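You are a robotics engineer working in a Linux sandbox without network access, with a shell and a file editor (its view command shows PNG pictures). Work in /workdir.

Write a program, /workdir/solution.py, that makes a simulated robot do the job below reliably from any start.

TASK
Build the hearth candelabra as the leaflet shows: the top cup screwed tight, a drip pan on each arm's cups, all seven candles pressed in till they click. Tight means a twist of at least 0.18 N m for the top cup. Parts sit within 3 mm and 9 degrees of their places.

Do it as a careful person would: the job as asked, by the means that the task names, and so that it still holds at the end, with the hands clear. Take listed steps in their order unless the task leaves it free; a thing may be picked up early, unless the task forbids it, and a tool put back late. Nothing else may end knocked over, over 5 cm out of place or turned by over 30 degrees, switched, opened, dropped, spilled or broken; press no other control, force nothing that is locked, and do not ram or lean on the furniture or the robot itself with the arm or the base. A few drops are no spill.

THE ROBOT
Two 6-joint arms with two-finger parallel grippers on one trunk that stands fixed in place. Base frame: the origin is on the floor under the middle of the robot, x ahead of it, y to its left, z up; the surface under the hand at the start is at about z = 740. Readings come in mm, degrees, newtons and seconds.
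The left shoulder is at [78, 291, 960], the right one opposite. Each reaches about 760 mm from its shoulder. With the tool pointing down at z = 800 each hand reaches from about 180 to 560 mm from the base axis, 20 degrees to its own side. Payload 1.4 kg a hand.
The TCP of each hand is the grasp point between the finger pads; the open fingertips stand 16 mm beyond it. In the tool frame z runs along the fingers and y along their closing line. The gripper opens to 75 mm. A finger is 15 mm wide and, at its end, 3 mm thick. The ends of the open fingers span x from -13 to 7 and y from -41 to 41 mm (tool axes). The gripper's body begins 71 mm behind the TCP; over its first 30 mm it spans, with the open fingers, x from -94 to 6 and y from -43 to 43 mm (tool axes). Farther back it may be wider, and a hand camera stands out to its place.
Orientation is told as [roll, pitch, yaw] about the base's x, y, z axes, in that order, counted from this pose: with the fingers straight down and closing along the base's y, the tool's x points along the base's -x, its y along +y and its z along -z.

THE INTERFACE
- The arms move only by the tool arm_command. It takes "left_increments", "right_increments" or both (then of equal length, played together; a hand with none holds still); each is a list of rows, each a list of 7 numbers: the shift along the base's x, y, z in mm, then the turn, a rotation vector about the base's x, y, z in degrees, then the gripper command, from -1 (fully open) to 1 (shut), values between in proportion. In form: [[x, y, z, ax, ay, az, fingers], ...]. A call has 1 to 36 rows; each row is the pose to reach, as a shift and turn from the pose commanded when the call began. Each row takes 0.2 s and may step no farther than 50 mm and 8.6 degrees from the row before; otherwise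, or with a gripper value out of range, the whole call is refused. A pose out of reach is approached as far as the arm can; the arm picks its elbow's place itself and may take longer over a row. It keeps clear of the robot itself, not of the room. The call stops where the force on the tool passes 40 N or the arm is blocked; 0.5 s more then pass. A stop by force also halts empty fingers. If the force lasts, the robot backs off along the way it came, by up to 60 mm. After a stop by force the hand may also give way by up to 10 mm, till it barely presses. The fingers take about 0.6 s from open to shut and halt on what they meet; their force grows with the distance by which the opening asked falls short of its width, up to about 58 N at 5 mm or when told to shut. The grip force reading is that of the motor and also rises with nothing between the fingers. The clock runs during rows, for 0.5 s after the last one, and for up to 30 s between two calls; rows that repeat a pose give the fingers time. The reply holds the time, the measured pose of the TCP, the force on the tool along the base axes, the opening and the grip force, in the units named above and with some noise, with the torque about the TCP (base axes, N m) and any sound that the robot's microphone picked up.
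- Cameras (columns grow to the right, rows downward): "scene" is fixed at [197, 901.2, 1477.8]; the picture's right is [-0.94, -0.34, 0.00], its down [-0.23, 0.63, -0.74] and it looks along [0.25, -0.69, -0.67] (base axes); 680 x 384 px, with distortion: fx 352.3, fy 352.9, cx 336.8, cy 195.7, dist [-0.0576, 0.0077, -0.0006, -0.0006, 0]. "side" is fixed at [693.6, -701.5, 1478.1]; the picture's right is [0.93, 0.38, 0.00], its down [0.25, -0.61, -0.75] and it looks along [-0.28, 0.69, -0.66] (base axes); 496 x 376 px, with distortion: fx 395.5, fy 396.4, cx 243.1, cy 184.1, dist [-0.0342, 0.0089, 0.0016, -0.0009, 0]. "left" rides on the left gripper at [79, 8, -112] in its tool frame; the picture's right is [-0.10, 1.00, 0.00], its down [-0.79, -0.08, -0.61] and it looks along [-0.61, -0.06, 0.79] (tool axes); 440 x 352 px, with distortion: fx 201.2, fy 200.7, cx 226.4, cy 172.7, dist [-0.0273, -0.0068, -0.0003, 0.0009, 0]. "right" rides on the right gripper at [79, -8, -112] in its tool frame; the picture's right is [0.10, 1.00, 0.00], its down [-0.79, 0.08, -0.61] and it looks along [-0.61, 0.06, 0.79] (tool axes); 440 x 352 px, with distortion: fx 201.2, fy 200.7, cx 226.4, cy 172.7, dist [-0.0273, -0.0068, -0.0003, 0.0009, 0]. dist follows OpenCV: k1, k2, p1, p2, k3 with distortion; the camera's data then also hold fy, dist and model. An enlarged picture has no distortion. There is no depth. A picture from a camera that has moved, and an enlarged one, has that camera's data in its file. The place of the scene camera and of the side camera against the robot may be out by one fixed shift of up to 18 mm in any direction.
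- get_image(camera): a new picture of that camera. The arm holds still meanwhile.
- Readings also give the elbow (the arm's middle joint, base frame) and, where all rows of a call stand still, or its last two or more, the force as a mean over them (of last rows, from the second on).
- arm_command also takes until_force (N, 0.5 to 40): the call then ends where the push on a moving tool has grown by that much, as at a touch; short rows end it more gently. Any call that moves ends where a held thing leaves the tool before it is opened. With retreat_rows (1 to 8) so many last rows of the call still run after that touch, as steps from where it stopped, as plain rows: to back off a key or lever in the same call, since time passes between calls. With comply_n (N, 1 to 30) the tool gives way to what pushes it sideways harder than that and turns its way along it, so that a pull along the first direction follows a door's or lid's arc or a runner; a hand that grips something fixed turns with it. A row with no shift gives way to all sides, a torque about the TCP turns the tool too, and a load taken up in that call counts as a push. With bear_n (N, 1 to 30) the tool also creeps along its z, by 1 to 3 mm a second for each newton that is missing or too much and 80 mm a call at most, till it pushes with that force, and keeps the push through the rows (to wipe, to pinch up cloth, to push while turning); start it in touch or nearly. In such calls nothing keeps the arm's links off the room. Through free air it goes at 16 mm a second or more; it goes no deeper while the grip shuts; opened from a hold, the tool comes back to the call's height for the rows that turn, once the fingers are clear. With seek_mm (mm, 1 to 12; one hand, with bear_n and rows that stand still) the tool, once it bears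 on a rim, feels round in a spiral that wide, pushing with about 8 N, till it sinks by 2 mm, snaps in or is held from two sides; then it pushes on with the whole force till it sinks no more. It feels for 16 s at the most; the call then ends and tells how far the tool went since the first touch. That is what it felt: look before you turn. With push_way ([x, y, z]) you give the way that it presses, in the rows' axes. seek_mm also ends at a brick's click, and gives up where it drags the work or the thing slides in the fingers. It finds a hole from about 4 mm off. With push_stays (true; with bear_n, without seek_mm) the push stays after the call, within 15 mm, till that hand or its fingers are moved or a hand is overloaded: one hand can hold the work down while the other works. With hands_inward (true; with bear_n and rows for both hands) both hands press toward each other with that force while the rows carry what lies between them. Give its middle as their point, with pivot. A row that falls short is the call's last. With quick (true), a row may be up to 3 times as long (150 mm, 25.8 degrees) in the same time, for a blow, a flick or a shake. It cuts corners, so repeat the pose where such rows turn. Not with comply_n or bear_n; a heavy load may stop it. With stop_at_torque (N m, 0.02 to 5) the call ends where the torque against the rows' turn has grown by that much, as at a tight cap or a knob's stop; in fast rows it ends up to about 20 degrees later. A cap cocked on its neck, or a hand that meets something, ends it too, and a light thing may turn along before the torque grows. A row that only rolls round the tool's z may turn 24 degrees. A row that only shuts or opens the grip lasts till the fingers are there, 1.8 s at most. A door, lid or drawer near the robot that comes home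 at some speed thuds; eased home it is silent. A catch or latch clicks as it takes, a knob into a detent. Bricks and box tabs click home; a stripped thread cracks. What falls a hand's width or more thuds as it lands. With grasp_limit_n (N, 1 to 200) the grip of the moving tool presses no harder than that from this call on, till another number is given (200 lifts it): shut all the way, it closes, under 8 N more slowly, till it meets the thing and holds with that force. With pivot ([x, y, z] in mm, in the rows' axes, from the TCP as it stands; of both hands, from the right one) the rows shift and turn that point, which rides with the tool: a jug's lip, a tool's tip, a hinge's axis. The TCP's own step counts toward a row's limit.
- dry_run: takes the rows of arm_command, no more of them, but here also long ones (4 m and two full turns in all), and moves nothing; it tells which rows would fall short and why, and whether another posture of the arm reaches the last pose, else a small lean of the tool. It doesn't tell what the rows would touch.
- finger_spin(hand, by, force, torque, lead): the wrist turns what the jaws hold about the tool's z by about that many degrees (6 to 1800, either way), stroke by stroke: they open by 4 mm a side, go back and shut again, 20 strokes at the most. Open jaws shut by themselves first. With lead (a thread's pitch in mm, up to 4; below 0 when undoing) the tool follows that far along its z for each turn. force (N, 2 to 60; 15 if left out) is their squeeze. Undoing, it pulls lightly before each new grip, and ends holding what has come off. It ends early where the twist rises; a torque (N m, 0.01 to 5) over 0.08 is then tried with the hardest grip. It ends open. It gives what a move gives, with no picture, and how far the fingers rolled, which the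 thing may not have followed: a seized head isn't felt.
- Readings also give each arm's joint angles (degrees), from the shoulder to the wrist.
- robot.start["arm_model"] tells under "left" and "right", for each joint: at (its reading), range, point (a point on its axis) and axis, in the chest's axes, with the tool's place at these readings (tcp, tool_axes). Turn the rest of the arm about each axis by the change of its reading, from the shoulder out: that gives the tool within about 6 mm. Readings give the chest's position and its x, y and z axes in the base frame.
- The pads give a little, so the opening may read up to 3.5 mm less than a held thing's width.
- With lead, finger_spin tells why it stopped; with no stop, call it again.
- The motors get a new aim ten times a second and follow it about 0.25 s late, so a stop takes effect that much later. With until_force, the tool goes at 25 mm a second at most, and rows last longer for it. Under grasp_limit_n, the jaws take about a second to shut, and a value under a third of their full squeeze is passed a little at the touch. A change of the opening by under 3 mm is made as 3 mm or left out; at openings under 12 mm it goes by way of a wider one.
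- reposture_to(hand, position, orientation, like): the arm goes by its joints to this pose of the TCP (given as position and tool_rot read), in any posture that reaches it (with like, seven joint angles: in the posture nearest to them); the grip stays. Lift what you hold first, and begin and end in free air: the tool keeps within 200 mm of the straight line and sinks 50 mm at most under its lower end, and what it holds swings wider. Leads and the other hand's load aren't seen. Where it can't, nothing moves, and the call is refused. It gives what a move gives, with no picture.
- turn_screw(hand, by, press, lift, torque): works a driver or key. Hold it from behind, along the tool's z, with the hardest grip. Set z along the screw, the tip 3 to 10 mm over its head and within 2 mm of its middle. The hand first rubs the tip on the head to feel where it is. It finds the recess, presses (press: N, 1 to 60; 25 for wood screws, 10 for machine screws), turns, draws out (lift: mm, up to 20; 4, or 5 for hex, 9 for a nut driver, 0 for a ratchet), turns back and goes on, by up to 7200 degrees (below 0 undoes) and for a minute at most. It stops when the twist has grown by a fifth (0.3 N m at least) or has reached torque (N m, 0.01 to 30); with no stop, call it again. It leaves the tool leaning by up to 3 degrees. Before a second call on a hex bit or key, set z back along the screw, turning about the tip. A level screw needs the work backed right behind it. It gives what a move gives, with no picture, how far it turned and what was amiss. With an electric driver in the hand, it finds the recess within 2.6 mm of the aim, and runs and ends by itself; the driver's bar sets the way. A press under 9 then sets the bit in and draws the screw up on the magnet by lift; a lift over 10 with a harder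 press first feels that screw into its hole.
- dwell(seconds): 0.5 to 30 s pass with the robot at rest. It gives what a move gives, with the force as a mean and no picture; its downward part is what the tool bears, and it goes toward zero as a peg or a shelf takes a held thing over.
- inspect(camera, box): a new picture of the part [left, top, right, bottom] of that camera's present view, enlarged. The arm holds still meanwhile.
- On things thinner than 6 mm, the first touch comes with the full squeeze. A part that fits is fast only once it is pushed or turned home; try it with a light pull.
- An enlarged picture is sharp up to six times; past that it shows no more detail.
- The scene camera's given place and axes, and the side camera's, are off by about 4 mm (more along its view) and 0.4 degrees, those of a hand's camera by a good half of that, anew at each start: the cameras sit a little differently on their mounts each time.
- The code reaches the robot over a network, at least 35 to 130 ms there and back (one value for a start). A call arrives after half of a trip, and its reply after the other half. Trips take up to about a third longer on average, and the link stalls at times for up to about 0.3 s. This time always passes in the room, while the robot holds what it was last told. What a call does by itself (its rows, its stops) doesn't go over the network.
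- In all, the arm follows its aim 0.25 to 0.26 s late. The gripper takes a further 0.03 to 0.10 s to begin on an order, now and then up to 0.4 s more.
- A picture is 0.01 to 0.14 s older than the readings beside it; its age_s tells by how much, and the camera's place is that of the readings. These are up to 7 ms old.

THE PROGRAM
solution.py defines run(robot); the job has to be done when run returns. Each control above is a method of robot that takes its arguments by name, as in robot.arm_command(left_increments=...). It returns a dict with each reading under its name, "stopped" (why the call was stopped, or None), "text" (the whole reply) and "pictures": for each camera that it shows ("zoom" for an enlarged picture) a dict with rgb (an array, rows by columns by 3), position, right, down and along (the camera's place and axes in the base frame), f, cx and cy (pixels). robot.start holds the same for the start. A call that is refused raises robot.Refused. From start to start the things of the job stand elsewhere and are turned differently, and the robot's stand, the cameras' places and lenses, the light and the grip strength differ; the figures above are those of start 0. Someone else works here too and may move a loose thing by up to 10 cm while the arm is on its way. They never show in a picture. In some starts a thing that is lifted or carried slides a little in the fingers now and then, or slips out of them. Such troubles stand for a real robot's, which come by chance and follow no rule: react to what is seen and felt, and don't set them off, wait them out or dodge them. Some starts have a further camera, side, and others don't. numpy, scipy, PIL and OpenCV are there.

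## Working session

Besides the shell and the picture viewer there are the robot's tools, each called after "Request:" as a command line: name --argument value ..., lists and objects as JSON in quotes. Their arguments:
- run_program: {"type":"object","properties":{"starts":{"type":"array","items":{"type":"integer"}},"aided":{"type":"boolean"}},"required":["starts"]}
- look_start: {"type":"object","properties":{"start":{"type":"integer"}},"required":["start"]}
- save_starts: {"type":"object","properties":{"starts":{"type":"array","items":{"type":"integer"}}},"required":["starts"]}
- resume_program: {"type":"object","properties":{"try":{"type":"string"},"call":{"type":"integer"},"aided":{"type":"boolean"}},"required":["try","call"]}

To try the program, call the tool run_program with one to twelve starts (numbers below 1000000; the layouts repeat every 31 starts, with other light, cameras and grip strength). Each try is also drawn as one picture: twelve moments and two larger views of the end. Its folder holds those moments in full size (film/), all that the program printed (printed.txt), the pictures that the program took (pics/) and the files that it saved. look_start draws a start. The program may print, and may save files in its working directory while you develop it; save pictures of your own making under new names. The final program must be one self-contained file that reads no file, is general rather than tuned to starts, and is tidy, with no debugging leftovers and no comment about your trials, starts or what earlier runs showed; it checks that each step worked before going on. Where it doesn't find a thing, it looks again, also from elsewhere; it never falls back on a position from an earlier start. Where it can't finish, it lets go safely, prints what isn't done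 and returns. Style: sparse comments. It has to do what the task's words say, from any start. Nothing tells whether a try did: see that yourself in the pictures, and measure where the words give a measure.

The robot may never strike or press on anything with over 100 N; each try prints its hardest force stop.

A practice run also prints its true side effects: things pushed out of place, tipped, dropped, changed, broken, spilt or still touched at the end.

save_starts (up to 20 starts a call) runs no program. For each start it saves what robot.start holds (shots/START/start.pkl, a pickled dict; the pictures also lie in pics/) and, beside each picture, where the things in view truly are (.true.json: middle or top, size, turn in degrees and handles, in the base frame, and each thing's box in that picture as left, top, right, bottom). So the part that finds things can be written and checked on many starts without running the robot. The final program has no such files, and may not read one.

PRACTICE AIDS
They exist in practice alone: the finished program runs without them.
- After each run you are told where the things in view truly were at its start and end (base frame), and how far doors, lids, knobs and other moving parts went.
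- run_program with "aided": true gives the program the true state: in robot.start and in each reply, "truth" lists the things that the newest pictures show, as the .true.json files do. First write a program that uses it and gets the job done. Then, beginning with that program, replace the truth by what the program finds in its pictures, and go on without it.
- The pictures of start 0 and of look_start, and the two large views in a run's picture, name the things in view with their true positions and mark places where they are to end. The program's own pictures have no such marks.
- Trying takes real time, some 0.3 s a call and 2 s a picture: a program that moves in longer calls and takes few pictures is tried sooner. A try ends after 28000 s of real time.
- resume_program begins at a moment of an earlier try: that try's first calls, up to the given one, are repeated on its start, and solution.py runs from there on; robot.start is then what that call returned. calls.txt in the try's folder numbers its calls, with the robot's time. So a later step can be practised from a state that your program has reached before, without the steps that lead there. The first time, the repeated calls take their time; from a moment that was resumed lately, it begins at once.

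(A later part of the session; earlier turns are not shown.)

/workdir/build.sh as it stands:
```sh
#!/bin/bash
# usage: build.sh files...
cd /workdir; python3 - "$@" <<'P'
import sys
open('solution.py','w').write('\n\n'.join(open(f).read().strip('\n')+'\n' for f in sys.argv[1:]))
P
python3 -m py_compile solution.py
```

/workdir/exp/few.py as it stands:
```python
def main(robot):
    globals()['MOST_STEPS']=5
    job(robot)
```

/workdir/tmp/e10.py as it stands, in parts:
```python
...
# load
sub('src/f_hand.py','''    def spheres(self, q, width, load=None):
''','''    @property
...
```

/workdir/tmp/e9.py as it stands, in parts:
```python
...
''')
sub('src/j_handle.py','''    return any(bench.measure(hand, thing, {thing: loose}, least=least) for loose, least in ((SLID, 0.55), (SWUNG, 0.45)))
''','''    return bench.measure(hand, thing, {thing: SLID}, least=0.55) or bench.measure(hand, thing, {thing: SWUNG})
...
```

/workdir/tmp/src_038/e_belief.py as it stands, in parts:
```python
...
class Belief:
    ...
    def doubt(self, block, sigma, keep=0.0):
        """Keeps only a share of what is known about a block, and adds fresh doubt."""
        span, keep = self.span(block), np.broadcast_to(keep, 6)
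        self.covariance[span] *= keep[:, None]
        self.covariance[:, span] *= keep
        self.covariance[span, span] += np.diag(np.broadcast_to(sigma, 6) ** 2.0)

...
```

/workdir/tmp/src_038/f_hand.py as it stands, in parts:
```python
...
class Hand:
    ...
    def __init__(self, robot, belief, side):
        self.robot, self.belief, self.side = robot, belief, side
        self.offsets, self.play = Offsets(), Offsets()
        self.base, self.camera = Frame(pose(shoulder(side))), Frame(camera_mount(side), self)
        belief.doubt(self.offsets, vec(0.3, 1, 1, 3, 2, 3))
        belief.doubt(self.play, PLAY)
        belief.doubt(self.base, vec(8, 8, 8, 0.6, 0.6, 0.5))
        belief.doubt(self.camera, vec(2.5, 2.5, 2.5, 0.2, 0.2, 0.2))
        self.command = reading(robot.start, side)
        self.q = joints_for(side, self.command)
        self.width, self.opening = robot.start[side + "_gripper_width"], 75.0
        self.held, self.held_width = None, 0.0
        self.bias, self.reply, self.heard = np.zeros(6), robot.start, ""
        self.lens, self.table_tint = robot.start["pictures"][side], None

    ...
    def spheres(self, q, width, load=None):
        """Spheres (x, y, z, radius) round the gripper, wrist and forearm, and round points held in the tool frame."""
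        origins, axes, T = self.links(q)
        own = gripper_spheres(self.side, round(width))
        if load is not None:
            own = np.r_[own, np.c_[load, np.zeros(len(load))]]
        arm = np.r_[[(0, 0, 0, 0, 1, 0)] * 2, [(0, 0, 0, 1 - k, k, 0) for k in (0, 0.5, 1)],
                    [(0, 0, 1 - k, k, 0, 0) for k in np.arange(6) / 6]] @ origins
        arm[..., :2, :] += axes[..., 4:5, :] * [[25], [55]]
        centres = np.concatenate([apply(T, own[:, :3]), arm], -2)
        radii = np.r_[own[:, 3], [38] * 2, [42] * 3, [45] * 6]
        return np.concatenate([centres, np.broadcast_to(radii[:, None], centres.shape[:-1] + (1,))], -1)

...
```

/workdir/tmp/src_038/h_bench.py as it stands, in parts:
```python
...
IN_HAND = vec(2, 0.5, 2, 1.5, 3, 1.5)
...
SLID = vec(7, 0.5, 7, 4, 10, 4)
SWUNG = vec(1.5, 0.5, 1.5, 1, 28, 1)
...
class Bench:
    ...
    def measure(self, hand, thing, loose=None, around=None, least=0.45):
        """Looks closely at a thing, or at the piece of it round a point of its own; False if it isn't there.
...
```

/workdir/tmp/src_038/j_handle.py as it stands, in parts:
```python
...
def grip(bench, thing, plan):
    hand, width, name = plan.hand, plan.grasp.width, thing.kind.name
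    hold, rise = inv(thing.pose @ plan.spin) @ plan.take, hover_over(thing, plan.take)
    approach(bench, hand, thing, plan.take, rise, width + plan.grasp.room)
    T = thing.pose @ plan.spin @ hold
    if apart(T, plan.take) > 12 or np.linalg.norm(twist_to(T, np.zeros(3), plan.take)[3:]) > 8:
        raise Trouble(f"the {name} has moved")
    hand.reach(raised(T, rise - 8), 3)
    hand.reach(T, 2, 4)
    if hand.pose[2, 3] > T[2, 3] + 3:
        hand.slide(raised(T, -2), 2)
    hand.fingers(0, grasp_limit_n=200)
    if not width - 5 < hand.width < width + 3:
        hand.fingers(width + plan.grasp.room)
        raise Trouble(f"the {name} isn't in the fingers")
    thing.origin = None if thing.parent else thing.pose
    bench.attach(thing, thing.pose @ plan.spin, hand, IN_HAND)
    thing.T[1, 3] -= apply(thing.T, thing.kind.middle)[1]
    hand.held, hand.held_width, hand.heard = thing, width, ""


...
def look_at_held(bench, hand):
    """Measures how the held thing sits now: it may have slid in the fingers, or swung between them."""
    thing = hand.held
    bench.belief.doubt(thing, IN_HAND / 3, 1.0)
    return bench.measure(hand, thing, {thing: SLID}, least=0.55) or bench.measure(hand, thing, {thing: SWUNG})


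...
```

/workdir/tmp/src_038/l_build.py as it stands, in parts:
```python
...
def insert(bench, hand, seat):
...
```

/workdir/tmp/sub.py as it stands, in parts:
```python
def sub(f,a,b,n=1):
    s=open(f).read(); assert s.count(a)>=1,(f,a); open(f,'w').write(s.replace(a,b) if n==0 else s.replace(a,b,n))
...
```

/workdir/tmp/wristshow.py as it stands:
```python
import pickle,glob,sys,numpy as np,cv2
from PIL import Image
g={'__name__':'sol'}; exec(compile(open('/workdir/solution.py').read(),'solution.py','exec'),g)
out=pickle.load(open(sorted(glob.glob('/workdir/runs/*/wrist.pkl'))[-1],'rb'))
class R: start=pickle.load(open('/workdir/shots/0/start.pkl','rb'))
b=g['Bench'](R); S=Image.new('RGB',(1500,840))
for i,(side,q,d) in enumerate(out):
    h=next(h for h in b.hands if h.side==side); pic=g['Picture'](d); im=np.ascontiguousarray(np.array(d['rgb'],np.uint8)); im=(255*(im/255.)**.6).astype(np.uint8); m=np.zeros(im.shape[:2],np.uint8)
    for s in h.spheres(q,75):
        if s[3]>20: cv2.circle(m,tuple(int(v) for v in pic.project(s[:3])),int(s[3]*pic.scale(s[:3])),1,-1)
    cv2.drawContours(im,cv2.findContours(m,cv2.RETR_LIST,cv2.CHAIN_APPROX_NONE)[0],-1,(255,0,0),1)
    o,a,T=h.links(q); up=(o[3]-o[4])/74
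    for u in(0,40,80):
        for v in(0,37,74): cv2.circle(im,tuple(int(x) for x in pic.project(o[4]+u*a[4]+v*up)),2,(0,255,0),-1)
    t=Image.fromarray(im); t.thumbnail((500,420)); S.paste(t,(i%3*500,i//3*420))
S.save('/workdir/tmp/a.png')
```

View /workdir/tmp/a.png

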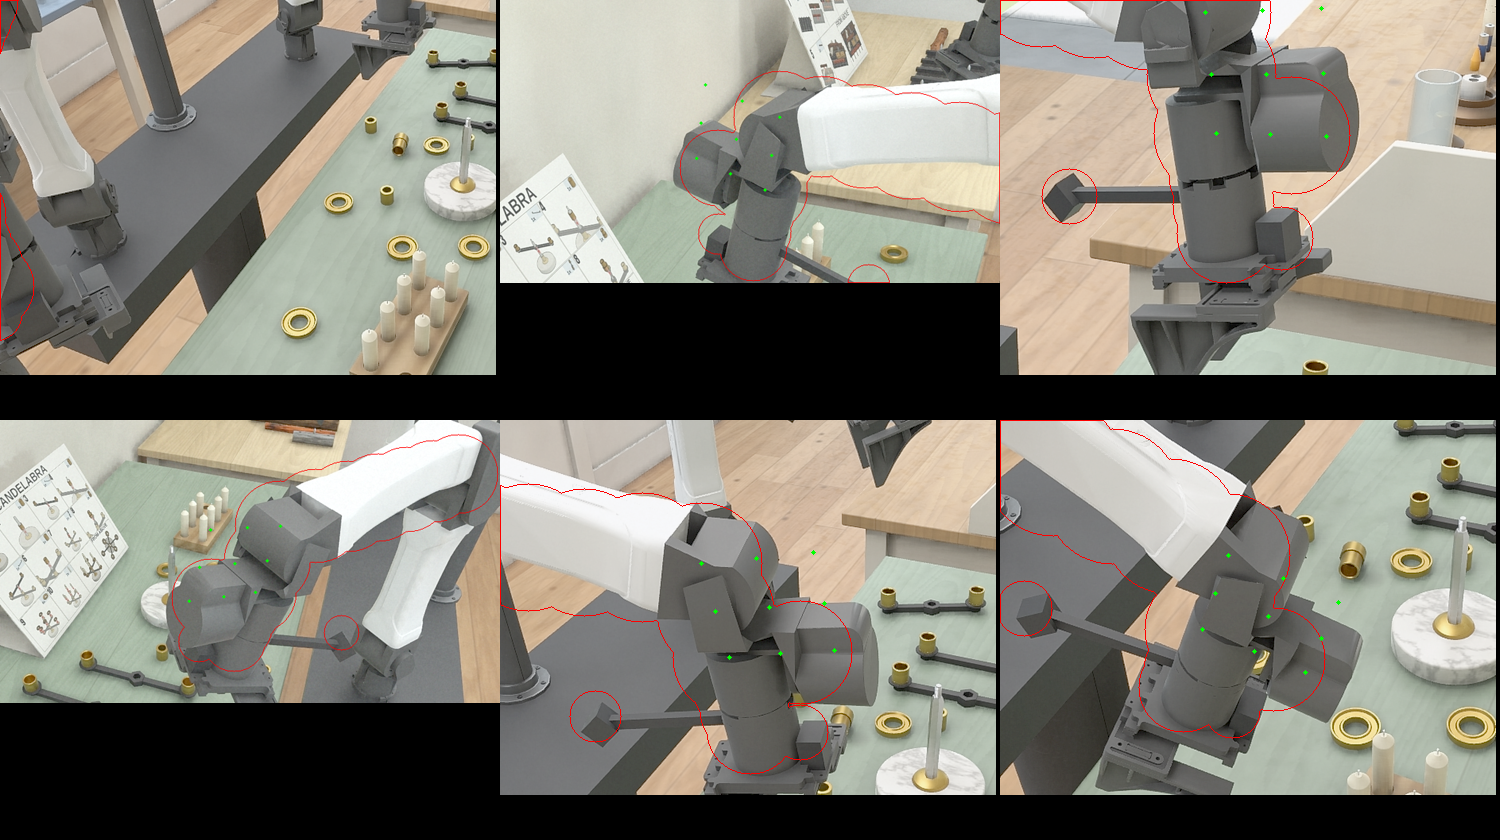

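```bash
cd /workdir && export OMP_NUM_THREADS=1 OPENBLAS_NUM_THREADS=1 && cat tmp/sub.py && cat tmp/rehearse.py && cat src/d_parts.py | sed -n 1,160p
```

```text
def sub(f,a,b,n=1):
    s=open(f).read(); assert s.count(a)>=1,(f,a); open(f,'w').write(s.replace(a,b) if n==0 else s.replace(a,b,n))
def cut(f,a,b,new):
    s=open(f).read(); i=s.index(a); j=s.index(b,i+1) if b else len(s); open(f,'w').write(s[:i]+new+s[j:])
"""offline rehearsal of the whole job with perfect sight: rehearse.py n..."""
import sys,time; sys.path.insert(0,'/workdir/tmp')
import fake,lay,pickle; g=fake.g; np=g['np']
g['snap']=lambda *a:None
def rehearse(n,show=False):
    r=fake.R(n%31); R=g['REC']=g['Rec'](r); b=g['Bench'](R); g['from_truth'](b,n); fake.R.bench=b; t0=time.time()
    if n>=31:
        rng=np.random.default_rng(n); d=rng.normal(0,18,2)
        b.table_edges[:,2]-=b.table_edges[:,:2]@d
        for t in b.things:
            if t.parent is None: t.T=g['displaced'](t.T,t.kind.middle,np.r_[d+rng.normal(0,3,2),0,0,0,rng.uniform(-180,180) if t.kind in(g['CUP'],g['FOOT']) else rng.normal(0,2)])
    e=b.table_edges[:,2]; b.walls=[(g['pose']((e[0]+470,(e[1]-e[2])/2+40,740),g['about']('y',20))@g['pose']((150,0,0)),g['vec'](150,190,260),0.0)]
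    before=pickle.loads(pickle.dumps([(t.kind.name,t.pose) for t in b.things])); kinds={k.name:k for k in g['KINDS_ALL']}
    import io,contextlib; out=io.StringIO()
    with contextlib.redirect_stdout(out): g['work'](b)
    N=R.notes; open(f'/tmp/fake/notes{n}.txt','w').write('\n'.join(N))
    moves=[x.split('MOVE ')[1].split(' [')[0] for x in N if 'MOVE' in x]; worst=sorted((float(x.split()[-2]),x.split('FIT ')[1].split(' [')[0],x.split()[-1]) for x in N if '] FIT' in x)[:2]
    f=b.of(g['FOOT'])[0].pose
    print(n,out.getvalue().strip()[:90],f[:2,3].round(),round(g['bearing'](f[:3,0])),'moves',len(moves),[m for m in moves if m not in('drip pan','sleeve','foot')],worst,{x.split('TROUBLE')[1] for x in N if 'TROUBLE' in x} or '','%.0fs'%(time.time()-t0),flush=True)
    return lay.plan_view(g,[g['Thing'](kinds[k],T) for k,T in before],n,extra=g['ghosts_at'](f)[:14])
if __name__=='__main__':
    from multiprocessing import Pool
    ns=[int(a) for a in sys.argv[1:]] if len(sys.argv)!=3 else range(int(sys.argv[1]),int(sys.argv[2]))
    with Pool(2) as p: lay.grid(p.map(rehearse,ns,1),4)
# ---------------------------------------------------------------- the parts and the gripper

TABLE = 740.0
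ROD_TOP, ROSETTE_TOP, SLEEVE_HEIGHT, HUB_HEIGHT = 174.0, 36.0, 28.0, 14.0
FLANGE_TOP, SOCKET_TOP, SOCKET_FLOOR = 16.0, 40.0, 18.0
CUP_TOP, CUP_FLOOR = 41.0, 19.0
ARM_SPANS = {"long arm": 135.0, "medium arm": 105.0, "short arm": 75.0}
RACK_HOLES = [vec(52 * i - 78, 52 * j - 26, 6) for i in range(4) for j in range(2)]
FINGER_ROOM = 16.0
ANY_SPIN = range(0, 360, 12)
LEANS = [*range(-60, 61, 5), *range(70, 181, 10)]


def socket_outline(top):
    return [(13, top - 0.5), (12.5, top), (11.25, top), (10.25, top - 1), (10.25, top - 22), (0, top - 22)]


def arm_solids(span):
    solids = [Turned([(7.2, 0), (13.5, 0), (13.5, HUB_HEIGHT), (7.2, HUB_HEIGHT)], hexagon=True)]
    for end in (-1, 1):
        at = (end * span, 0, 0)
        solids += [block((end * 13.5, end * (span - 8)), (-5.65, 5.65), (1.5, 12.2), "x"),
                   Turned([(0, 0), (9, 0), (9, 14), (0, 14)], at, plain=(1, 2)),
                   Turned([(0, 14), (18, 14), (18, FLANGE_TOP), (0, FLANGE_TOP)], at),
                   Turned([(0, FLANGE_TOP), (13, FLANGE_TOP)] + socket_outline(SOCKET_TOP), at, brass=True)]
    return solids


def hub_solids(span):
    """An arm of which only the middle shows edges."""
    solids = arm_solids(span)[:1]
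    for end in (-1, 1):
        solids += [block((end * 13.5, end * 34), (-5.65, 5.65), (1.5, 12.2), "x"),
                   block((end * (span - 13), end * (span + 13)), (-13, 13), (0, SOCKET_TOP))]
    return solids


# The fingers come down `room` wider than the part. With a `skew` they turn it into line as they shut.
Grasp = collections.namedtuple("Grasp", "pose width cost room skew", defaults=(FINGER_ROOM, np.eye(4)))


def grasp(point, width, lean, depth, yaw=0.0, across=0.0, cost=0.0):
    """A hold on a part whose `point` lies `depth` mm beyond the TCP; a steep tool has the best view."""
    return Grasp(tool_pose(point, yaw, lean) @ pose((-across, 0, -depth)), width, cost + min(abs(lean) / 30, 2) ** 2)


def arm_grasps(span):
    """Holds on the bar and across the hub; those are poor from which the near cup hides the rod."""
    rod, solids = np.linspace((0, 30, -10), (0, 30, -140), 14), arm_solids(span)
    grasps = [grasp((x, 0, 9), 12, lean, 10, cost=abs(x - 30) / 40)
              for x in (-30, 27, 36) for lean in range(-30, 46, 5)]
    grasps += [grasp((0, 0, 9), 27, lean, 10, yaw, cost=5) for yaw in (-30, 30) for lean in range(0, 46, 5)]
    return [g._replace(cost=g.cost + 1.5 * hidden(rod, apply(g.pose, (80, 0, -112)), solids).mean()) for g in grasps]


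def round_grasps(width, length, z, depth):
    """Holds on the side of a round part at a height, and on its ends."""
    ends = [Grasp(spun(spin) @ pose((0, 0, length / 2), about("x", side)) @ pose((0, 0, -6)), length, 4.0)
            for side in (-90, 90) for spin in (0, 6)]
    return [grasp((0, 0, z), width, lean, depth) for lean in LEANS] + ends


def with_skews(grasps, least=0.6):
    """Adds holds with which a part that lies far off and askew is still reached."""
    def skewed(g, angle):
        at = apply(g.pose, (0, 0, 6))
        return g._replace(cost=g.cost + 6, room=30.0, skew=pose(at, about("x", angle)) @ pose(-at))
    return grasps + [skewed(g, angle) for g in grasps if least < abs(g.pose[2, 2]) < 0.8 for angle in (-25, 25)]


def candle_grasps():
    """Holds near the tip, and others for a candle that lies close to something."""
    grasps = [grasp((0, 0, 70), 20, lean, 2 if abs(lean) < 40 else 6) for lean in LEANS if lean < 145]
    lying = [grasp((0, 0, z), 20, lean, 6, cost=1.5) for z in (15, 48, 84) for lean in (-60, *range(45, 136, 15))]
    return grasps + with_skews([g._replace(room=10.0) for g in lying], 0.0)


class Kind:
    """A sort of part: its shape, the spins about its z that leave it alike, the tilts it rests at, its grasps.

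    Its `core` is the piece by which it is measured in the hand."""

    def __init__(self, name, solids, spins=ANY_SPIN, tilts=(0,), weight=0.0, grasps=(), core=None):
        self.core = Kind(name, core, spins) if core else self
        self.name, self.solids, self.spins, self.round = name, solids, spun(spins), spins is ANY_SPIN
        self.tilts, self.weight, self.grasps = tilts, weight, sorted(grasps, key=lambda g: g.cost)
        self.skin = np.concatenate([e[:, :3] for s in solids for e in s.edges(vec(1e4, 0, 0), 9.0)])
        self.middle = vec(0, 0, self.skin[:, 2].max() / 2)
        self.radius = np.hypot(self.skin[:, 0], self.skin[:, 1]).max()
        self.patches = [s for s in solids if s.brass] or solids
        self.spot = sum(self.patches[0].bounds()) / 2


FOOT = Kind("foot", [
    Turned([(0, 0), (67.3, 0), (70, 2.7), (70, 25.7), (0, 25.7)], plain=(1,)),
    Turned([(0, 25.7), (23.85, 25.7), (23.85, 27.5), (12, ROSETTE_TOP), (0, ROSETTE_TOP)], brass=True, plain=(3,)),
    Turned([(0, ROSETTE_TOP), (7, ROSETTE_TOP), (7, 153), (4.85, 159), (0, 159)], hexagon=True),
    Turned([(0, 159), (3.9, 159), (3.9, ROD_TOP - 1), (2.95, ROD_TOP), (0, ROD_TOP)])],
    range(0, 360, 60), weight=14.0, grasps=[grasp((0, 0, 122), 14, lean, 0, 30) for lean in range(0, 71, 5)])
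SLEEVE = Kind("sleeve", [
    Turned([(8.5, 0), (12, 0), (12.5, 0.5), (12.5, 27.5), (12, SLEEVE_HEIGHT), (8.5, SLEEVE_HEIGHT)], brass=True)],
    tilts=(0, 90), weight=0.6, grasps=with_skews(round_grasps(25, SLEEVE_HEIGHT, 16, 6)))
CUP = Kind("top cup", [
    Turned([(4.2, 0), (15.2, 0), (15.7, 0.5), (15.7, 16.5), (15.2, 17), (13, 17)] + socket_outline(CUP_TOP)
           + [(0, 17), (4.2, 17)], brass=True)],
    tilts=(0, 90, 180), weight=1.3, grasps=with_skews(round_grasps(31, CUP_TOP, 12, 8)))
PAN = Kind("drip pan", [
    Turned([(13.7, 0), (25.2, 0), (26, 0.8), (26, 10), (24.45, 10), (22.5, 7.5), (17, 7.5), (15.5, 9), (13.7, 9)],
           brass=True)],
    tilts=(0, 180), weight=0.9,
    grasps=[grasp((0, 0, 5), 52, lean, 13, across=np.clip(lean / 10, -4, 4)) for lean in range(-30, 51, 5)])
CANDLE = Kind("candle", [Turned([(0, 0), (7.5, 0), (10, 4), (10, 88), (3, 96), (0, 96)])],
              tilts=(0, 90), weight=0.3, grasps=candle_grasps())
ARMS = [Kind(name, arm_solids(span), (0, 180), weight=1.3 + span / 50, grasps=arm_grasps(span), core=hub_solids(span))
        for name, span in ARM_SPANS.items()]
RACK = Kind("rack", [block((-100, 100), (-48, 48), (0, 28), "xyz")], (0, 180))
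FULL_RACK = Kind("full rack", RACK.solids + [Turned(CANDLE.solids[0].outline, hole) for hole in RACK_HOLES], (0, 180))
INVENTORY = {RACK: 1, FOOT: 1, **dict.fromkeys(ARMS, 1), CUP: 1, PAN: 6, SLEEVE: 3, CANDLE: 7}

# Sections of a finger: z, its back edge's x, and how far its inner and outer faces lie outside the opening.
FINGER = np.array([(16, -5, 0, 3), (2, -18, 0, 5.5), (-11, -29, 0, 7.6), (-39, -62, 1, 19.5), (-54, -99, 3, 27),
                   (-72, -99, 4.5, 31)], float)
FINGER_OUTLINE = [[(6, 3, 14.7), (6, 7.6, -11), (6, 19.85, -40.3)], [(6, 0.3, 15.7), (6, 2.5, 15.7)],
                  [(5.5, 0, 15.7), (-4.6, 0, 15.7), (-17.3, 0, 1.8), (-33, 0, -22.3)]]


@functools.lru_cache(None)
def gripper_solids(width):
    """What of the gripper the hand camera sees; the fingers' outline holds at full opening."""
    solids = [block((-99, 9), (-width / 2 - 31, width / 2 + 31), (-190, -58))]
    for sign in (-1, 1):
        def place(points):
            return (np.array(points, float) + [0, width / 2, 0]) * [1, sign, 1]
        rings = [[(x, y, z) for x in (back, 6) for y in (inner, outer)] for z, back, inner, outer in FINGER]
        solids += [Convex(place(rings[0] + rings[1] + rings[2]), map(place, FINGER_OUTLINE)),
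                   Convex(place(rings[2] + rings[3] + rings[4] + rings[5]))]
    return solids


@functools.lru_cache(None)
def gripper_spheres(side, width):
    """Centres (tool frame) and radii of spheres that cover the gripper with some room to spare."""
    balls = []
    for z in (16, 9, 2, -6, -14, -24, -34, -44, -54, -66):
        back, inner, outer = (np.interp(-z, -FINGER[:, 0], FINGER[:, k]) for k in (1, 2, 3))
        for x in np.linspace(back, 6, int((6 - back) / 11) + 2):
            balls += [(x, s * (width / 2 + y), z, max(0, -z / 25)) for s in (-1, 1) for y in (inner, outer)]
    balls += [(x, y, -81, 14) for x in np.linspace(-85, -3, 7) for y in np.linspace(-36, 36, 6)]
    balls += [(-85, 0, -98, 22), (84, 8 * SIDE[side], -120, 21)] + [(-44, 0, z, 35) for z in range(-100, -170, -20)]
    balls += [(x, 8 * SIDE[side], -122, 10) for x in range(-10, 75, 10)]
    return np.array(balls, float)


def camera_mount(side):
    s = SIDE[side]
    u, _, vt = np.linalg.svd(np.array([[-0.0977 * s, 0.9952, 0], [-0.7871, -0.0773 * s, -0.612],
                                       [-0.609, -0.0598 * s, 0.7909]]).T)
    return pose((79.5, 7.8 * s, -112.2), u @ vt)
```

```bash
cd /workdir && export OMP_NUM_THREADS=1 OPENBLAS_NUM_THREADS=1 && cat src/e_belief.py && diff -r src tmp/src_038 && echo same && ./build.sh src/*.py exp/dev_base.py && time python3 tmp/rehearse.py 0 31 > tmp/reh_before.txt; cat tmp/reh_before.txt | cut -c1-230
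```

```text
# ---------------------------------------------------------------- where things and hands really are

class Offsets:
    """Six estimated joint angles."""

    def __init__(self):
        self.value = np.zeros(6)

    def correct(self, error):
        self.value = self.value + error


class Frame:
    """An estimated pose T on a parent (a frame or a hand); its errors are a shift and a turn in the parent's axes."""

    def __init__(self, T, parent=None):
        self.T, self.parent = T, parent

    @property
    def pose(self):
        return self.T if self.parent is None else self.parent.pose @ self.T

    def correct(self, error):
        self.T = pose(self.T[:3, 3] + error[:3], turn(error[3:]) @ self.T[:3, :3])

    def errors(self, point):
        """How the errors of each block shift and turn a point that rides on this frame."""
        R = np.eye(3) if self.parent is None else self.parent.pose[:3, :3]
        own = np.c_[np.r_[R, np.zeros((3, 3))], twists(self.pose[:3, 3], R.T, point)]
        return [(self, own)] + (self.parent.errors(point) if self.parent else [])


class Thing(Frame):
    """A part; `seat` is where it was put in the candelabra, and `home` tells that it sits there as it should.

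    `tries` lists the hands and tool turns with which it was taken up since it was last put down well,
    and `origin` is where it last lay on the table."""

    def __init__(self, kind, T=np.eye(4)):
        super().__init__(T)
        self.kind, self.seat, self.home, self.tries, self.origin = kind, None, False, [], None

    @property
    def middle(self):
        return apply(self.pose, self.kind.middle)

    @property
    def root(self):
        return self.parent.root if isinstance(self.parent, Thing) else self

    @property
    def upright(self):
        return self.pose[2, 2] > 0.95

    def failures_with(self, hand, poses):
        """How often each tool pose has been tried on it, or one much like it."""
        return sum((poses[:, :3, :3] * R).sum((1, 2)) > 2.9 for tried, R in self.tries if tried is hand)


def twists(origins, axes, point):
    """How a point shifts and turns for each degree about each of the axes."""
    return np.r_[np.radians(np.cross(axes, point - origins)).T, axes.T]


class Belief:
    """A Kalman filter over blocks of six numbers, each an Offsets or a Frame."""

    def __init__(self):
        self.blocks, self.covariance = [], np.zeros((0, 0))

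    def span(self, block):
        if block not in self.blocks:
            self.blocks.append(block)
            self.covariance = np.pad(self.covariance, (0, 6))
        first = 6 * self.blocks.index(block)
        return slice(first, first + 6)

    def doubt(self, block, sigma, keep=0.0):
        """Keeps only a share of what is known about a block, and adds fresh doubt."""
        span, keep = self.span(block), np.broadcast_to(keep, 6)
        self.covariance[span] *= keep[:, None]
        self.covariance[:, span] *= keep
        self.covariance[span, span] += np.diag(np.broadcast_to(sigma, 6) ** 2.0)

    def matrix(self, terms):
        spans = [self.span(block) for block, _ in terms]
        H = np.zeros((6, len(self.covariance)))
        for span, (_, J) in zip(spans, terms):
            H[:, span] += J
        return H

    def spread(self, terms):
        H = self.matrix(terms)
        return H @ self.covariance @ H.T

    def update(self, terms, innovation, information, gate=np.inf):
        """Takes a measurement in, unless it is more surprising than `gate` allows."""
        H = self.matrix(terms)
        across = self.covariance @ H.T
        weight = np.linalg.solve(information @ H @ across + np.eye(6), information)
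        if innovation @ weight @ innovation > gate:
            return False
        self.covariance -= across @ weight @ across.T
        self.covariance = (self.covariance + self.covariance.T) / 2
        for block, error in zip(self.blocks, (across @ weight @ innovation).reshape(-1, 6)):
            block.correct(error)
        return True
same
0 The candelabra is built. [320.  20.] 60 moves 5 ['top cup'] [(-1.62, 'sleeve 1', '0.44'), (-1.59, 'long arm', '0.26')]  14s
1 The candelabra is built. [395. 160.] 0 moves 6 ['top cup', 'top cup'] [(-2.98, 'drip pan on the short arm', '2.25'), (-2.03, 'candle in the top cup', '1.78')]  16s
2 The candelabra is built. [380. 160.] 150 moves 5 ['top cup'] [(-2.52, 'candle on the short arm', '2.25'), (-2.05, 'candle in the top cup', '1.78')]  15s
3 The candelabra is built. [325. 230.] -138 moves 1 ['top cup'] [(-1.68, 'drip pan on the short arm', '1.00'), (-1.59, 'sleeve 1', '0.44')]  12s
5 The candelabra is built. [350.  40.] 120 moves 4 ['top cup'] [(-2.93, 'sleeve 3', '2.25'), (-2.34, 'sleeve 2', '1.00')]  10s
4 The candelabra is built. [320. -20.] 60 moves 4 ['top cup'] [(-1.76, 'sleeve 3', '1.00'), (-1.65, 'sleeve 1', '0.44')]  12s
7 The candelabra is built. [350.  60.] 105 moves 5 ['top cup'] [(-3.2, 'long arm', '0.40'), (-2.07, 'candle in the top cup', '1.78')]  10s
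6 The candelabra is built. [320. -20.] 60 moves 4 ['top cup'] [(-1.62, 'sleeve 1', '0.44'), (-1.27, 'drip pan on the short arm', '0.69')]  15s
8 The candelabra is built. [350.  40.] 135 moves 3 ['top cup'] [(-2.49, 'sleeve 1', '0.69'), (-2.27, 'sleeve 3', '1.36')]  10s
9 The candelabra is built. [350.  40.] 135 moves 4 ['top cup', 'top cup'] [(-1.97, 'sleeve 3', '1.36'), (-1.64, 'sleeve 1', '0.44')]  11s
11 The candelabra is built. [350.  40.] 120 moves 6 ['top cup', 'top cup'] [(-2.5, 'sleeve 3', '1.78'), (-1.63, 'sleeve 1', '0.44')]  12s
10 The candelabra is built. [320. 100.] 60 moves 4 ['top cup'] [(-1.64, 'sleeve 1', '0.44'), (-1.37, 'candle on the short arm', '1.00')]  17s
12 The candelabra is built. [335.  60.] 45 moves 4 ['top cup'] [(-3.29, 'long arm', '0.40'), (-1.64, 'candle on the long arm', '1.00')]  13s
13 The candelabra is built. [335.  80.] 90 moves 6 ['top cup', 'top cup'] [(-1.74, 'sleeve 3', '0.25'), (-1.64, 'candle on the short arm', '1.36')]  21s
14 The candelabra is built. [305.  20.] 60 moves 4 ['top cup'] [(-1.64, 'sleeve 1', '0.44'), (-1.04, 'candle on the long arm', '0.69')]  12s
15 The candelabra is built. [335.  60.] 60 moves 4 ['top cup'] [(-2.95, 'long arm', '0.40'), (-2.14, 'sleeve 3', '1.36')]  10s
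16 The candelabra is built. [395. 120.] 165 moves 4 ['top cup'] [(-3.43, 'drip pan on the short arm', '2.78'), (-2.8, 'drip pan on the medium arm', '2.25')]  10s
17 The candelabra is built. [395. 100.] 120 moves 5 ['top cup', 'top cup'] [(-3.03, 'sleeve 3', '2.25'), (-2.62, 'drip pan on the short arm', '2.25')]  12s
18 The candelabra is built. [320.  20.] 60 moves 6 ['top cup'] [(-1.63, 'sleeve 1', '0.44'), (-1.29, 'candle on the long arm', '1.00')]  15s
19 The candelabra is built. [320.  20.] 60 moves 4 ['top cup'] [(-2.13, 'sleeve 3', '1.36'), (-1.64, 'sleeve 1', '0.44')]  13s
20 The candelabra is built. [335.  40.] 75 moves 5 ['top cup'] [(-1.62, 'sleeve 1', '0.44'), (-1.33, 'candle on the long arm', '1.00')]  12s
21 The candelabra is built. [320. -20.] 90 moves 5 ['top cup'] [(-1.63, 'sleeve 1', '0.44'), (-1.03, 'drip pan on the short arm', '0.25')]  15s
22 The candelabra is built. [335.  40.] 60 moves 5 ['top cup', 'top cup'] [(-2.83, 'short arm', '2.48'), (-1.72, 'sleeve 1', '0.44')]  12s
23 The candelabra is built. [335.  40.] 60 moves 4 ['top cup'] [(-1.67, 'candle on the long arm', '1.36'), (-1.62, 'sleeve 1', '0.44')] {' there is no free way '} 13s
24 The candelabra is built. [305.  20.] 60 moves 4 ['top cup', 'top cup'] [(-4.09, 'drip pan on the short arm', '2.78'), (-1.63, 'sleeve 1', '0.44')]  15s
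25 The candelabra is built. [350.  80.] 135 moves 4 ['top cup'] [(-3.37, 'sleeve 3', '2.78'), (-2.41, 'sleeve 2', '1.78')]  12s
26 The candelabra is built. [395. 160.] 0 moves 6 ['top cup'] [(-2.96, 'drip pan on the short arm', '2.25'), (-2.03, 'candle in the top cup', '1.78')]  12s
27 The candelabra is built. [350.  40.] 60 moves 5 ['top cup', 'top cup'] [(-2.56, 'sleeve 3', '1.78'), (-2.44, 'sleeve 2', '1.78')]  12s
28 The candelabra is built. [320. 160.] 60 moves 6 ['top cup', 'top cup'] [(-3.85, 'long arm', '1.94'), (-2.09, 'medium arm', '1.15')]  16s
29 The candelabra is built. [350.  40.] 135 moves 3 ['top cup'] [(-2.44, 'drip pan on the short arm', '1.78'), (-1.69, 'sleeve 1', '0.44')]  14s
30 The candelabra is built. [335.  20.] 60 moves 4 ['top cup'] [(-1.63, 'sleeve 1', '0.44'), (-1.47, 'sleeve 2', '0.11')]  12s
real	3m26.845s
user	6m34.080s
sys	0m2.824s
```

```bash
cd /workdir && export OMP_NUM_THREADS=1 OPENBLAS_NUM_THREADS=1 && python3 - <<'P'
import sys; sys.path.insert(0,'tmp')
from sub import *
sub('src/f_hand.py','''        arm = np.r_[[(0, 0, 0, 0, 1, 0)] * 2, [(0, 0, 0, 1 - k, k, 0) for k in (0, 0.5, 1)],
                    [(0, 0, 1 - k, k, 0, 0) for k in np.arange(6) / 6]] @ origins
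        arm[..., :2, :] += axes[..., 4:5, :] * [[25], [55]]
''','''        arm = np.r_[[(0, 0, 0, 1 - k, k, 0) for k in (1, 1, 0.7, 1, 0.5, 0)],
                    [(0, 0, 1 - k, k, 0, 0) for k in np.arange(6) / 6]] @ origins
        arm[..., :3, :] += axes[..., 4:5, :] * [[30], [68], [68]]
''')
sub('src/f_hand.py','radii = np.r_[own[:, 3], [38] * 2, [42] * 3, [45] * 6]','radii = np.r_[own[:, 3], [42] * 6, [45] * 6]')
sub('src/f_hand.py','self.held, self.held_width = None, 0.0','self.held, self.held_width, self.hold = None, 0.0, None')
sub('src/j_handle.py','hand.held, hand.held_width, hand.heard = thing, width, ""','hand.held, hand.held_width, hand.hold, hand.heard = thing, width, thing.T, ""')
sub('src/j_handle.py','''    """Measures how the held thing sits now: it may have slid in the fingers, or swung between them."""
    thing = hand.held
    bench.belief.doubt(thing, IN_HAND / 3, 1.0)
    return bench.measure(hand, thing, {thing: SLID}, least=0.55) or bench.measure(hand, thing, {thing: SWUNG})
''','''    """Measures how the held thing sits now: it may have slid, still be as it was gripped, or have swung."""
    thing = hand.held
    bench.belief.doubt(thing, IN_HAND / 3, 1.0)
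    if bench.measure(hand, thing, {thing: SLID}, least=0.55):
        return True
    before, thing.T = thing.T, hand.hold
    bench.belief.doubt(thing, IN_HAND)
    if bench.measure(hand, thing, least=0.6):
        return True
    thing.T = before
    return bench.measure(hand, thing, {thing: SWUNG})
''')
P
./build.sh src/*.py exp/dev_base.py && python3 tmp/wristshow.py && cp tmp/a.png tmp/w.png && time python3 tmp/rehearse.py 0 31 > tmp/reh_after.txt; diff <(sort -n tmp/reh_before.txt | sed 's/ [0-9]*s$//') <(sort -n tmp/reh_after.txt| sed 's/ [0-9]*s$//') | cut -c1-230
```

```text
7c7
< 6 The candelabra is built. [320. -20.] 60 moves 4 ['top cup'] [(-1.62, 'sleeve 1', '0.44'), (-1.27, 'drip pan on the short arm', '0.69')] 
---
> 6 The candelabra is built. [320. -20.] 60 moves 4 ['top cup'] [(-1.62, 'drip pan on the short arm', '1.00'), (-1.62, 'sleeve 1', '0.44')] 
14c14
< 13 The candelabra is built. [335.  80.] 90 moves 6 ['top cup', 'top cup'] [(-1.74, 'sleeve 3', '0.25'), (-1.64, 'candle on the short arm', '1.36')] 
---
> 13 The candelabra is built. [335.  80.] 90 moves 6 ['top cup', 'top cup'] [(-1.64, 'candle on the short arm', '1.36'), (-1.61, 'sleeve 1', '0.44')] 
real	3m29.450s
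user	6m40.976s
sys	0m2.585s
```

View /workdir/tmp/w.png

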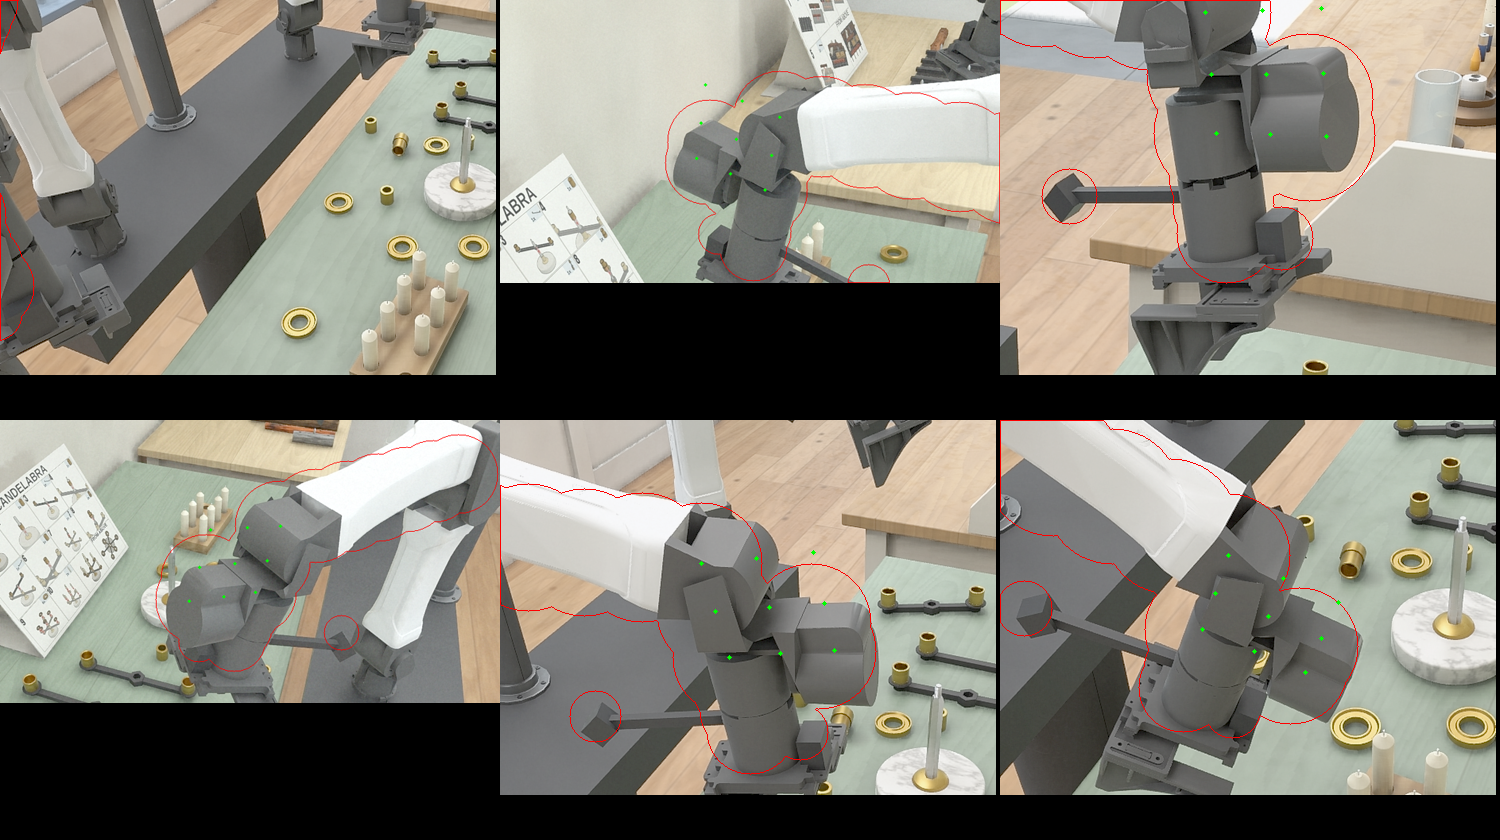

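```bash
cd /workdir && grep -n "hand.hold\|\[68\]" src/*.py && ./build.sh src/*.py exp/dev_base.py exp/few.py && cat tmp/texts.py
```

```text
src/f_hand.py:72:        arm[..., :3, :] += axes[..., 4:5, :] * [[30], [68], [68]]
src/j_handle.py:42:    hand.held, hand.held_width, hand.hold, hand.heard = thing, width, thing.T, ""
src/j_handle.py:69:    before, thing.T = thing.T, hand.hold
import pickle,glob,re,sys,collections
seen=collections.defaultdict(list)
for pat in sys.argv[1:]:
  for d in sorted(glob.glob(f'/workdir/runs/{pat}_*')):
    try: calls=pickle.load(open(d+'/log.pkl','rb'))[0]
    except Exception: continue
    for c in calls:
        for l in c[3].get('text','').split('\n'):
            if re.search('leant|blocked|bump|touch|struck|hit|itself|thud|crack',l): seen[re.sub(r'[-\d.]+','#',l)[:110]].append((d.split('/')[-1].replace('start',''),c[0],*re.findall(r'(\d+) N',l)))
for k,v in seen.items(): print(len(v),k,v[:30])
```

Request:
run_program --starts '[1010,328,80]' --aided true

```text
start 1010: the program ran to its end; ended at 695 s after 333 calls; force stops 0; side effects: none; picture: runs/046_start1010/film.png
truly, at the start (base frame, mm): candelabra foot middle [537.0, 73.0, 827.0], turned 66.0 degrees; brass sleeve middle [427.0, 434.0, 754.0], turned 33.0 degrees; long iron arm middle [394.0, 380.0, 760.0], turned -1.0 degrees; brass sleeve middle [316.0, 205.0, 754.0], turned -159.0 degrees; medium iron arm middle [514.0, 240.0, 760.0], turned -8.0 degrees; brass sleeve middle [243.0, 107.0, 754.0], turned 24.0 degrees; short iron arm middle [480.0, 565.0, 760.0], turned 14.0 degrees; drip pan middle [279.0, -13.0, 745.0], turned -14.0 degrees; drip pan middle [472.0, -77.0, 745.0], turned -107.0 degrees; drip pan middle [286.0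, -239.0, 745.0], turned 124.0 degrees; drip pan middle [401.0, -169.0, 745.0], turned -141.0 degrees; drip pan middle [371.0, -50.0, 745.0], turned -168.0 degrees; drip pan middle [270.0, -114.0, 745.0], turned 50.0 degrees; top cup middle [327.0, 85.0, 756.0], turned 14.0 degrees; dinner candle middle [536.0, -164.0, 794.0], turned -95.0 degrees; dinner candle middle [531.0, -216.0, 794.0], turned -95.0 degrees
truly, at the end (base frame, mm): candelabra foot middle [319.0, 25.0, 827.0], turned 60.0 degrees; brass sleeve middle [319.0, 24.0, 832.0], turned -159.0 degrees; long iron arm middle [319.0, 25.0, 824.0], turned 60.0 degrees; brass sleeve middle [316.0, 205.0, 754.0], turned -159.0 degrees; medium iron arm middle [319.0, 25.0, 866.0], turned -59.0 degrees; brass sleeve middle [319.0, 25.0, 790.0], turned 96.0 degrees; short iron arm middle [480.0, 565.0, 760.0], turned 14.0 degrees; drip pan middle [339.0, 460.0, 745.0], turned 63.0 degrees; drip pan middle [472.0, -77.0, 745.0], turned -107.0 degrees; drip pan middle [286.0, -239.0, 745.0], turned 124.0 degrees; drip pan middle [401.0, -169.0, 745.0], turned -141.0 degrees; drip pan middle [404.0, -295.0, 745.0], turned 146.0 degrees; drip pan middle [328.0, -515.0, 745.0], turned -39.0 degrees; top cup middle [302.0, 542.0, 760.0], turned -101.0 degrees; dinner candle middle [536.0, -164.0, 794.0], turned -95.0 degrees; dinner candle middle [531.0, -216.0, 794.0], turned -95.0 degrees
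Stopped: None. Not done: sleeve 3, short arm, top cup, drip pan on the long arm, drip pan on the long arm, drip pan on the medium arm, drip pan on the medium arm, drip pan on the short arm, drip pan on the short arm, candle on the long arm, candle on the long arm, candle on the medium arm, candle on the medium arm, candle on the short arm, candle on the short arm, candle in the top cup.
calls 333 real 552 cpu 47

start 328: the program ran to its end; ended at 607 s after 310 calls; force stops 0; side effects: none; picture: runs/046_start328/film.png
truly, at the start (base frame, mm): candelabra foot middle [537.0, 73.0, 827.0], turned 66.0 degrees; brass sleeve middle [427.0, 434.0, 754.0], turned 33.0 degrees; long iron arm middle [394.0, 380.0, 760.0], turned -1.0 degrees; brass sleeve middle [316.0, 205.0, 754.0], turned -159.0 degrees; medium iron arm middle [514.0, 240.0, 760.0], turned -8.0 degrees; brass sleeve middle [243.0, 107.0, 754.0], turned 24.0 degrees; short iron arm middle [480.0, 565.0, 760.0], turned 14.0 degrees; drip pan middle [279.0, -13.0, 745.0], turned -14.0 degrees; drip pan middle [472.0, -77.0, 745.0], turned -107.0 degrees; drip pan middle [286.0, -239.0, 745.0], turned 124.0 degrees; drip pan middle [401.0, -169.0, 745.0], turned -141.0 degrees; drip pan middle [371.0, -50.0, 745.0], turned -168.0 degrees; drip pan middle [270.0, -114.0, 745.0], turned 50.0 degrees; top cup middle [327.0, 85.0, 756.0], turned 14.0 degrees; dinner candle middle [536.0, -164.0, 794.0], turned -95.0 degrees; dinner candle middle [531.0, -216.0, 794.0], turned -95.0 degrees
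truly, at the end (base frame, mm): candelabra foot middle [319.0, 25.0, 827.0], turned 60.0 degrees; brass sleeve middle [319.0, 25.0, 832.0], turned -100.0 degrees; long iron arm middle [319.0, 25.0, 824.0], turned 60.0 degrees; brass sleeve middle [319.0, 26.0, 790.0], turned -89.0 degrees; medium iron arm middle [514.0, 240.0, 760.0], turned -8.0 degrees; brass sleeve middle [392.0, 292.0, 753.0], turned 152.0 degrees; short iron arm middle [480.0, 565.0, 760.0], turned 14.0 degrees; drip pan middle [403.0, -294.0, 745.0], turned -13.0 degrees; drip pan middle [472.0, -77.0, 745.0], turned -107.0 degrees; drip pan middle [286.0, -239.0, 745.0], turned 124.0 degrees; drip pan middle [401.0, -169.0, 745.0], turned -141.0 degrees; drip pan middle [384.0, -414.0, 745.0], turned 123.0 degrees; drip pan middle [307.0, -537.0, 745.0], turned -43.0 degrees; top cup middle [300.0, 540.0, 760.0], turned -112.0 degrees; dinner candle middle [536.0, -164.0, 794.0], turned -95.0 degrees; dinner candle middle [531.0, -216.0, 794.0], turned -95.0 degrees
Stopped: the sleeve slipped out of the fingers. Not done: medium arm, sleeve 3, short arm, top cup, drip pan on the long arm, drip pan on the long arm, drip pan on the medium arm, drip pan on the medium arm, drip pan on the short arm, drip pan on the short arm, candle on the long arm, candle on the long arm, candle on the medium arm, candle on the medium arm, candle on the short arm, candle on the short arm, candle in the top cup.
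calls 310 real 481 cpu 49

start 80: the program ran to its end; ended at 722 s after 343 calls; force stops 0; side effects: none; picture: runs/046_start80/film.png
truly, at the start (base frame, mm): candelabra foot middle [537.0, 73.0, 827.0], turned 66.0 degrees; brass sleeve middle [427.0, 434.0, 754.0], turned 33.0 degrees; long iron arm middle [394.0, 380.0, 760.0], turned -1.0 degrees; brass sleeve middle [316.0, 205.0, 754.0], turned -159.0 degrees; medium iron arm middle [514.0, 240.0, 760.0], turned -8.0 degrees; brass sleeve middle [243.0, 107.0, 754.0], turned 24.0 degrees; short iron arm middle [480.0, 565.0, 760.0], turned 14.0 degrees; drip pan middle [279.0, -13.0, 745.0], turned -14.0 degrees; drip pan middle [472.0, -77.0, 745.0], turned -107.0 degrees; drip pan middle [286.0, -239.0, 745.0], turned 124.0 degrees; drip pan middle [401.0, -169.0, 745.0], turned -141.0 degrees; drip pan middle [371.0, -50.0, 745.0], turned -168.0 degrees; drip pan middle [270.0, -114.0, 745.0], turned 50.0 degrees; top cup middle [327.0, 85.0, 756.0], turned 14.0 degrees; dinner candle middle [536.0, -164.0, 794.0], turned -95.0 degrees; dinner candle middle [531.0, -216.0, 794.0], turned -95.0 degrees
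truly, at the end (base frame, mm): candelabra foot middle [318.0, 25.0, 827.0], turned 60.0 degrees; brass sleeve middle [427.0, 434.0, 754.0], turned 33.0 degrees; long iron arm middle [318.0, 25.0, 824.0], turned 60.0 degrees; brass sleeve middle [318.0, 25.0, 790.0], turned 81.0 degrees; medium iron arm middle [318.0, 25.0, 866.0], turned -60.0 degrees; brass sleeve middle [317.0, 25.0, 832.0], turned 110.0 degrees; short iron arm middle [480.0, 565.0, 760.0], turned 14.0 degrees; drip pan middle [402.0, -296.0, 745.0], turned -16.0 degrees; drip pan middle [472.0, -77.0, 745.0], turned -107.0 degrees; drip pan middle [286.0, -239.0, 745.0], turned 124.0 degrees; drip pan middle [401.0, -169.0, 745.0], turned -141.0 degrees; drip pan middle [384.0, -416.0, 745.0], turned 123.0 degrees; drip pan middle [304.0, -536.0, 745.0], turned -44.0 degrees; top cup middle [301.0, 540.0, 760.0], turned -103.0 degrees; dinner candle middle [536.0, -164.0, 794.0], turned -95.0 degrees; dinner candle middle [531.0, -216.0, 794.0], turned -95.0 degrees
Stopped: None. Not done: sleeve 3, short arm, top cup, drip pan on the long arm, drip pan on the long arm, drip pan on the medium arm, drip pan on the medium arm, drip pan on the short arm, drip pan on the short arm, candle on the long arm, candle on the long arm, candle on the medium arm, candle on the medium arm, candle on the short arm, candle on the short arm, candle in the top cup.
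calls 343 real 571 cpu 51
```

```bash
cd /workdir && export OMP_NUM_THREADS=1 OPENBLAS_NUM_THREADS=1 && python3 tmp/texts.py 046; for s in 1010 328 80; do echo == $s; grep -E "TROUBLE|MOVE|FIT|STOP|SOUND" runs/046_start$s/notes.txt | cut -c1-150; done
```

```text
== 1010
[75 84s] MOVE drip pan [367.75 -53.23 745.01] to [ 400. -300.  740.] right -0.27 0.00
[97 142s] MOVE top cup [324.44  82.7  755.7 ] to [300.   540.   744.19] left -6.31 4.00
[121 201s] MOVE sleeve [240.95 104.84 754.  ] to [ 380. -420.  740.] right -0.23 0.00
[145 259s] MOVE drip pan [ 267.39 -116.7   745.  ] to [ 320. -520.  740.] right -0.23 0.00
[165 304s] MOVE drip pan [276.98 -15.58 745.  ] to [340. 460. 740.] left -0.22 0.00
[186 352s] MOVE foot [536.22  69.52 826.33] to [320.    20.   739.33] left -1.13 0.69
[208 406s] FIT sleeve 1 [ 379.92 -419.58  754.  ] right -1.62 0.44
[240 486s] FIT long arm [394.85 376.88 760.  ] left -0.40 0.10
[270 552s] FIT sleeve 2 [427.37 432.01 754.  ] left -0.95 0.25
[298 615s] FIT medium arm [512.79 236.96 759.99] left -0.43 0.10
== 328
[76 88s] MOVE drip pan [276.93 -15.26 745.02] to [ 400. -300.  740.] right -0.28 0.00
[96 140s] MOVE drip pan [368.37 -52.88 745.  ] to [ 380. -420.  740.] right -0.23 0.00
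[116 185s] MOVE top cup [324.78  82.79 755.7 ] to [300.   540.   744.19] left -6.28 4.00
[140 245s] MOVE sleeve [241.09 105.37 754.  ] to [340. 460. 740.] left -0.23 0.00
[158 283s] MOVE drip pan [ 268.42 -115.81  745.  ] to [ 300. -540.  740.] right -0.23 0.00
[179 331s] MOVE foot [536.43  70.24 826.33] to [320.    20.   739.33] left -1.13 0.69
[201 385s] FIT sleeve 1 [314.92 203.45 754.  ] left -1.63 0.44
[226 437s] FIT long arm [395.4  377.06 760.  ] left -0.40 0.10
[256 501s] FIT sleeve 2 [339.54 459.04 754.  ] left -0.93 0.25
[266 525s] STOP arm_command stopped in row 12 (left hand): the held thing left the tool; the commanded pose is now the measured one
[266 525s] TROUBLE the sleeve slipped out of the fingers 
[281 539s] FIT sleeve 2 [428.04 433.4  754.  ] left -0.94 0.25
== 80
[78 91s] MOVE drip pan [276.44 -15.24 745.  ] to [ 400. -300.  740.] right -0.25 0.00
[101 156s] MOVE drip pan [367.92 -52.53 745.  ] to [ 380. -420.  740.] right -0.23 0.00
[120 197s] MOVE top cup [324.61  83.12 755.71] to [300.   540.   744.19] left -6.28 4.00
[143 253s] MOVE sleeve [241.25 105.55 754.  ] to [340. 460. 740.] left -0.23 0.00
[164 304s] MOVE drip pan [ 267.67 -115.85  745.  ] to [ 300. -540.  740.] right -0.23 0.00
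[184 348s] MOVE foot [536.71  70.7  826.33] to [320.    20.   739.33] left -1.13 0.69
[208 410s] FIT sleeve 1 [315.12 203.49 754.  ] left -1.63 0.44
[236 478s] FIT long arm [395.79 378.08 760.  ] left -0.40 0.10
[268 553s] FIT sleeve 2 [342.42 461.56 754.  ] left -0.93 0.25
[297 616s] FIT medium arm [513.74 238.4  760.  ] left -0.42 0.10
```

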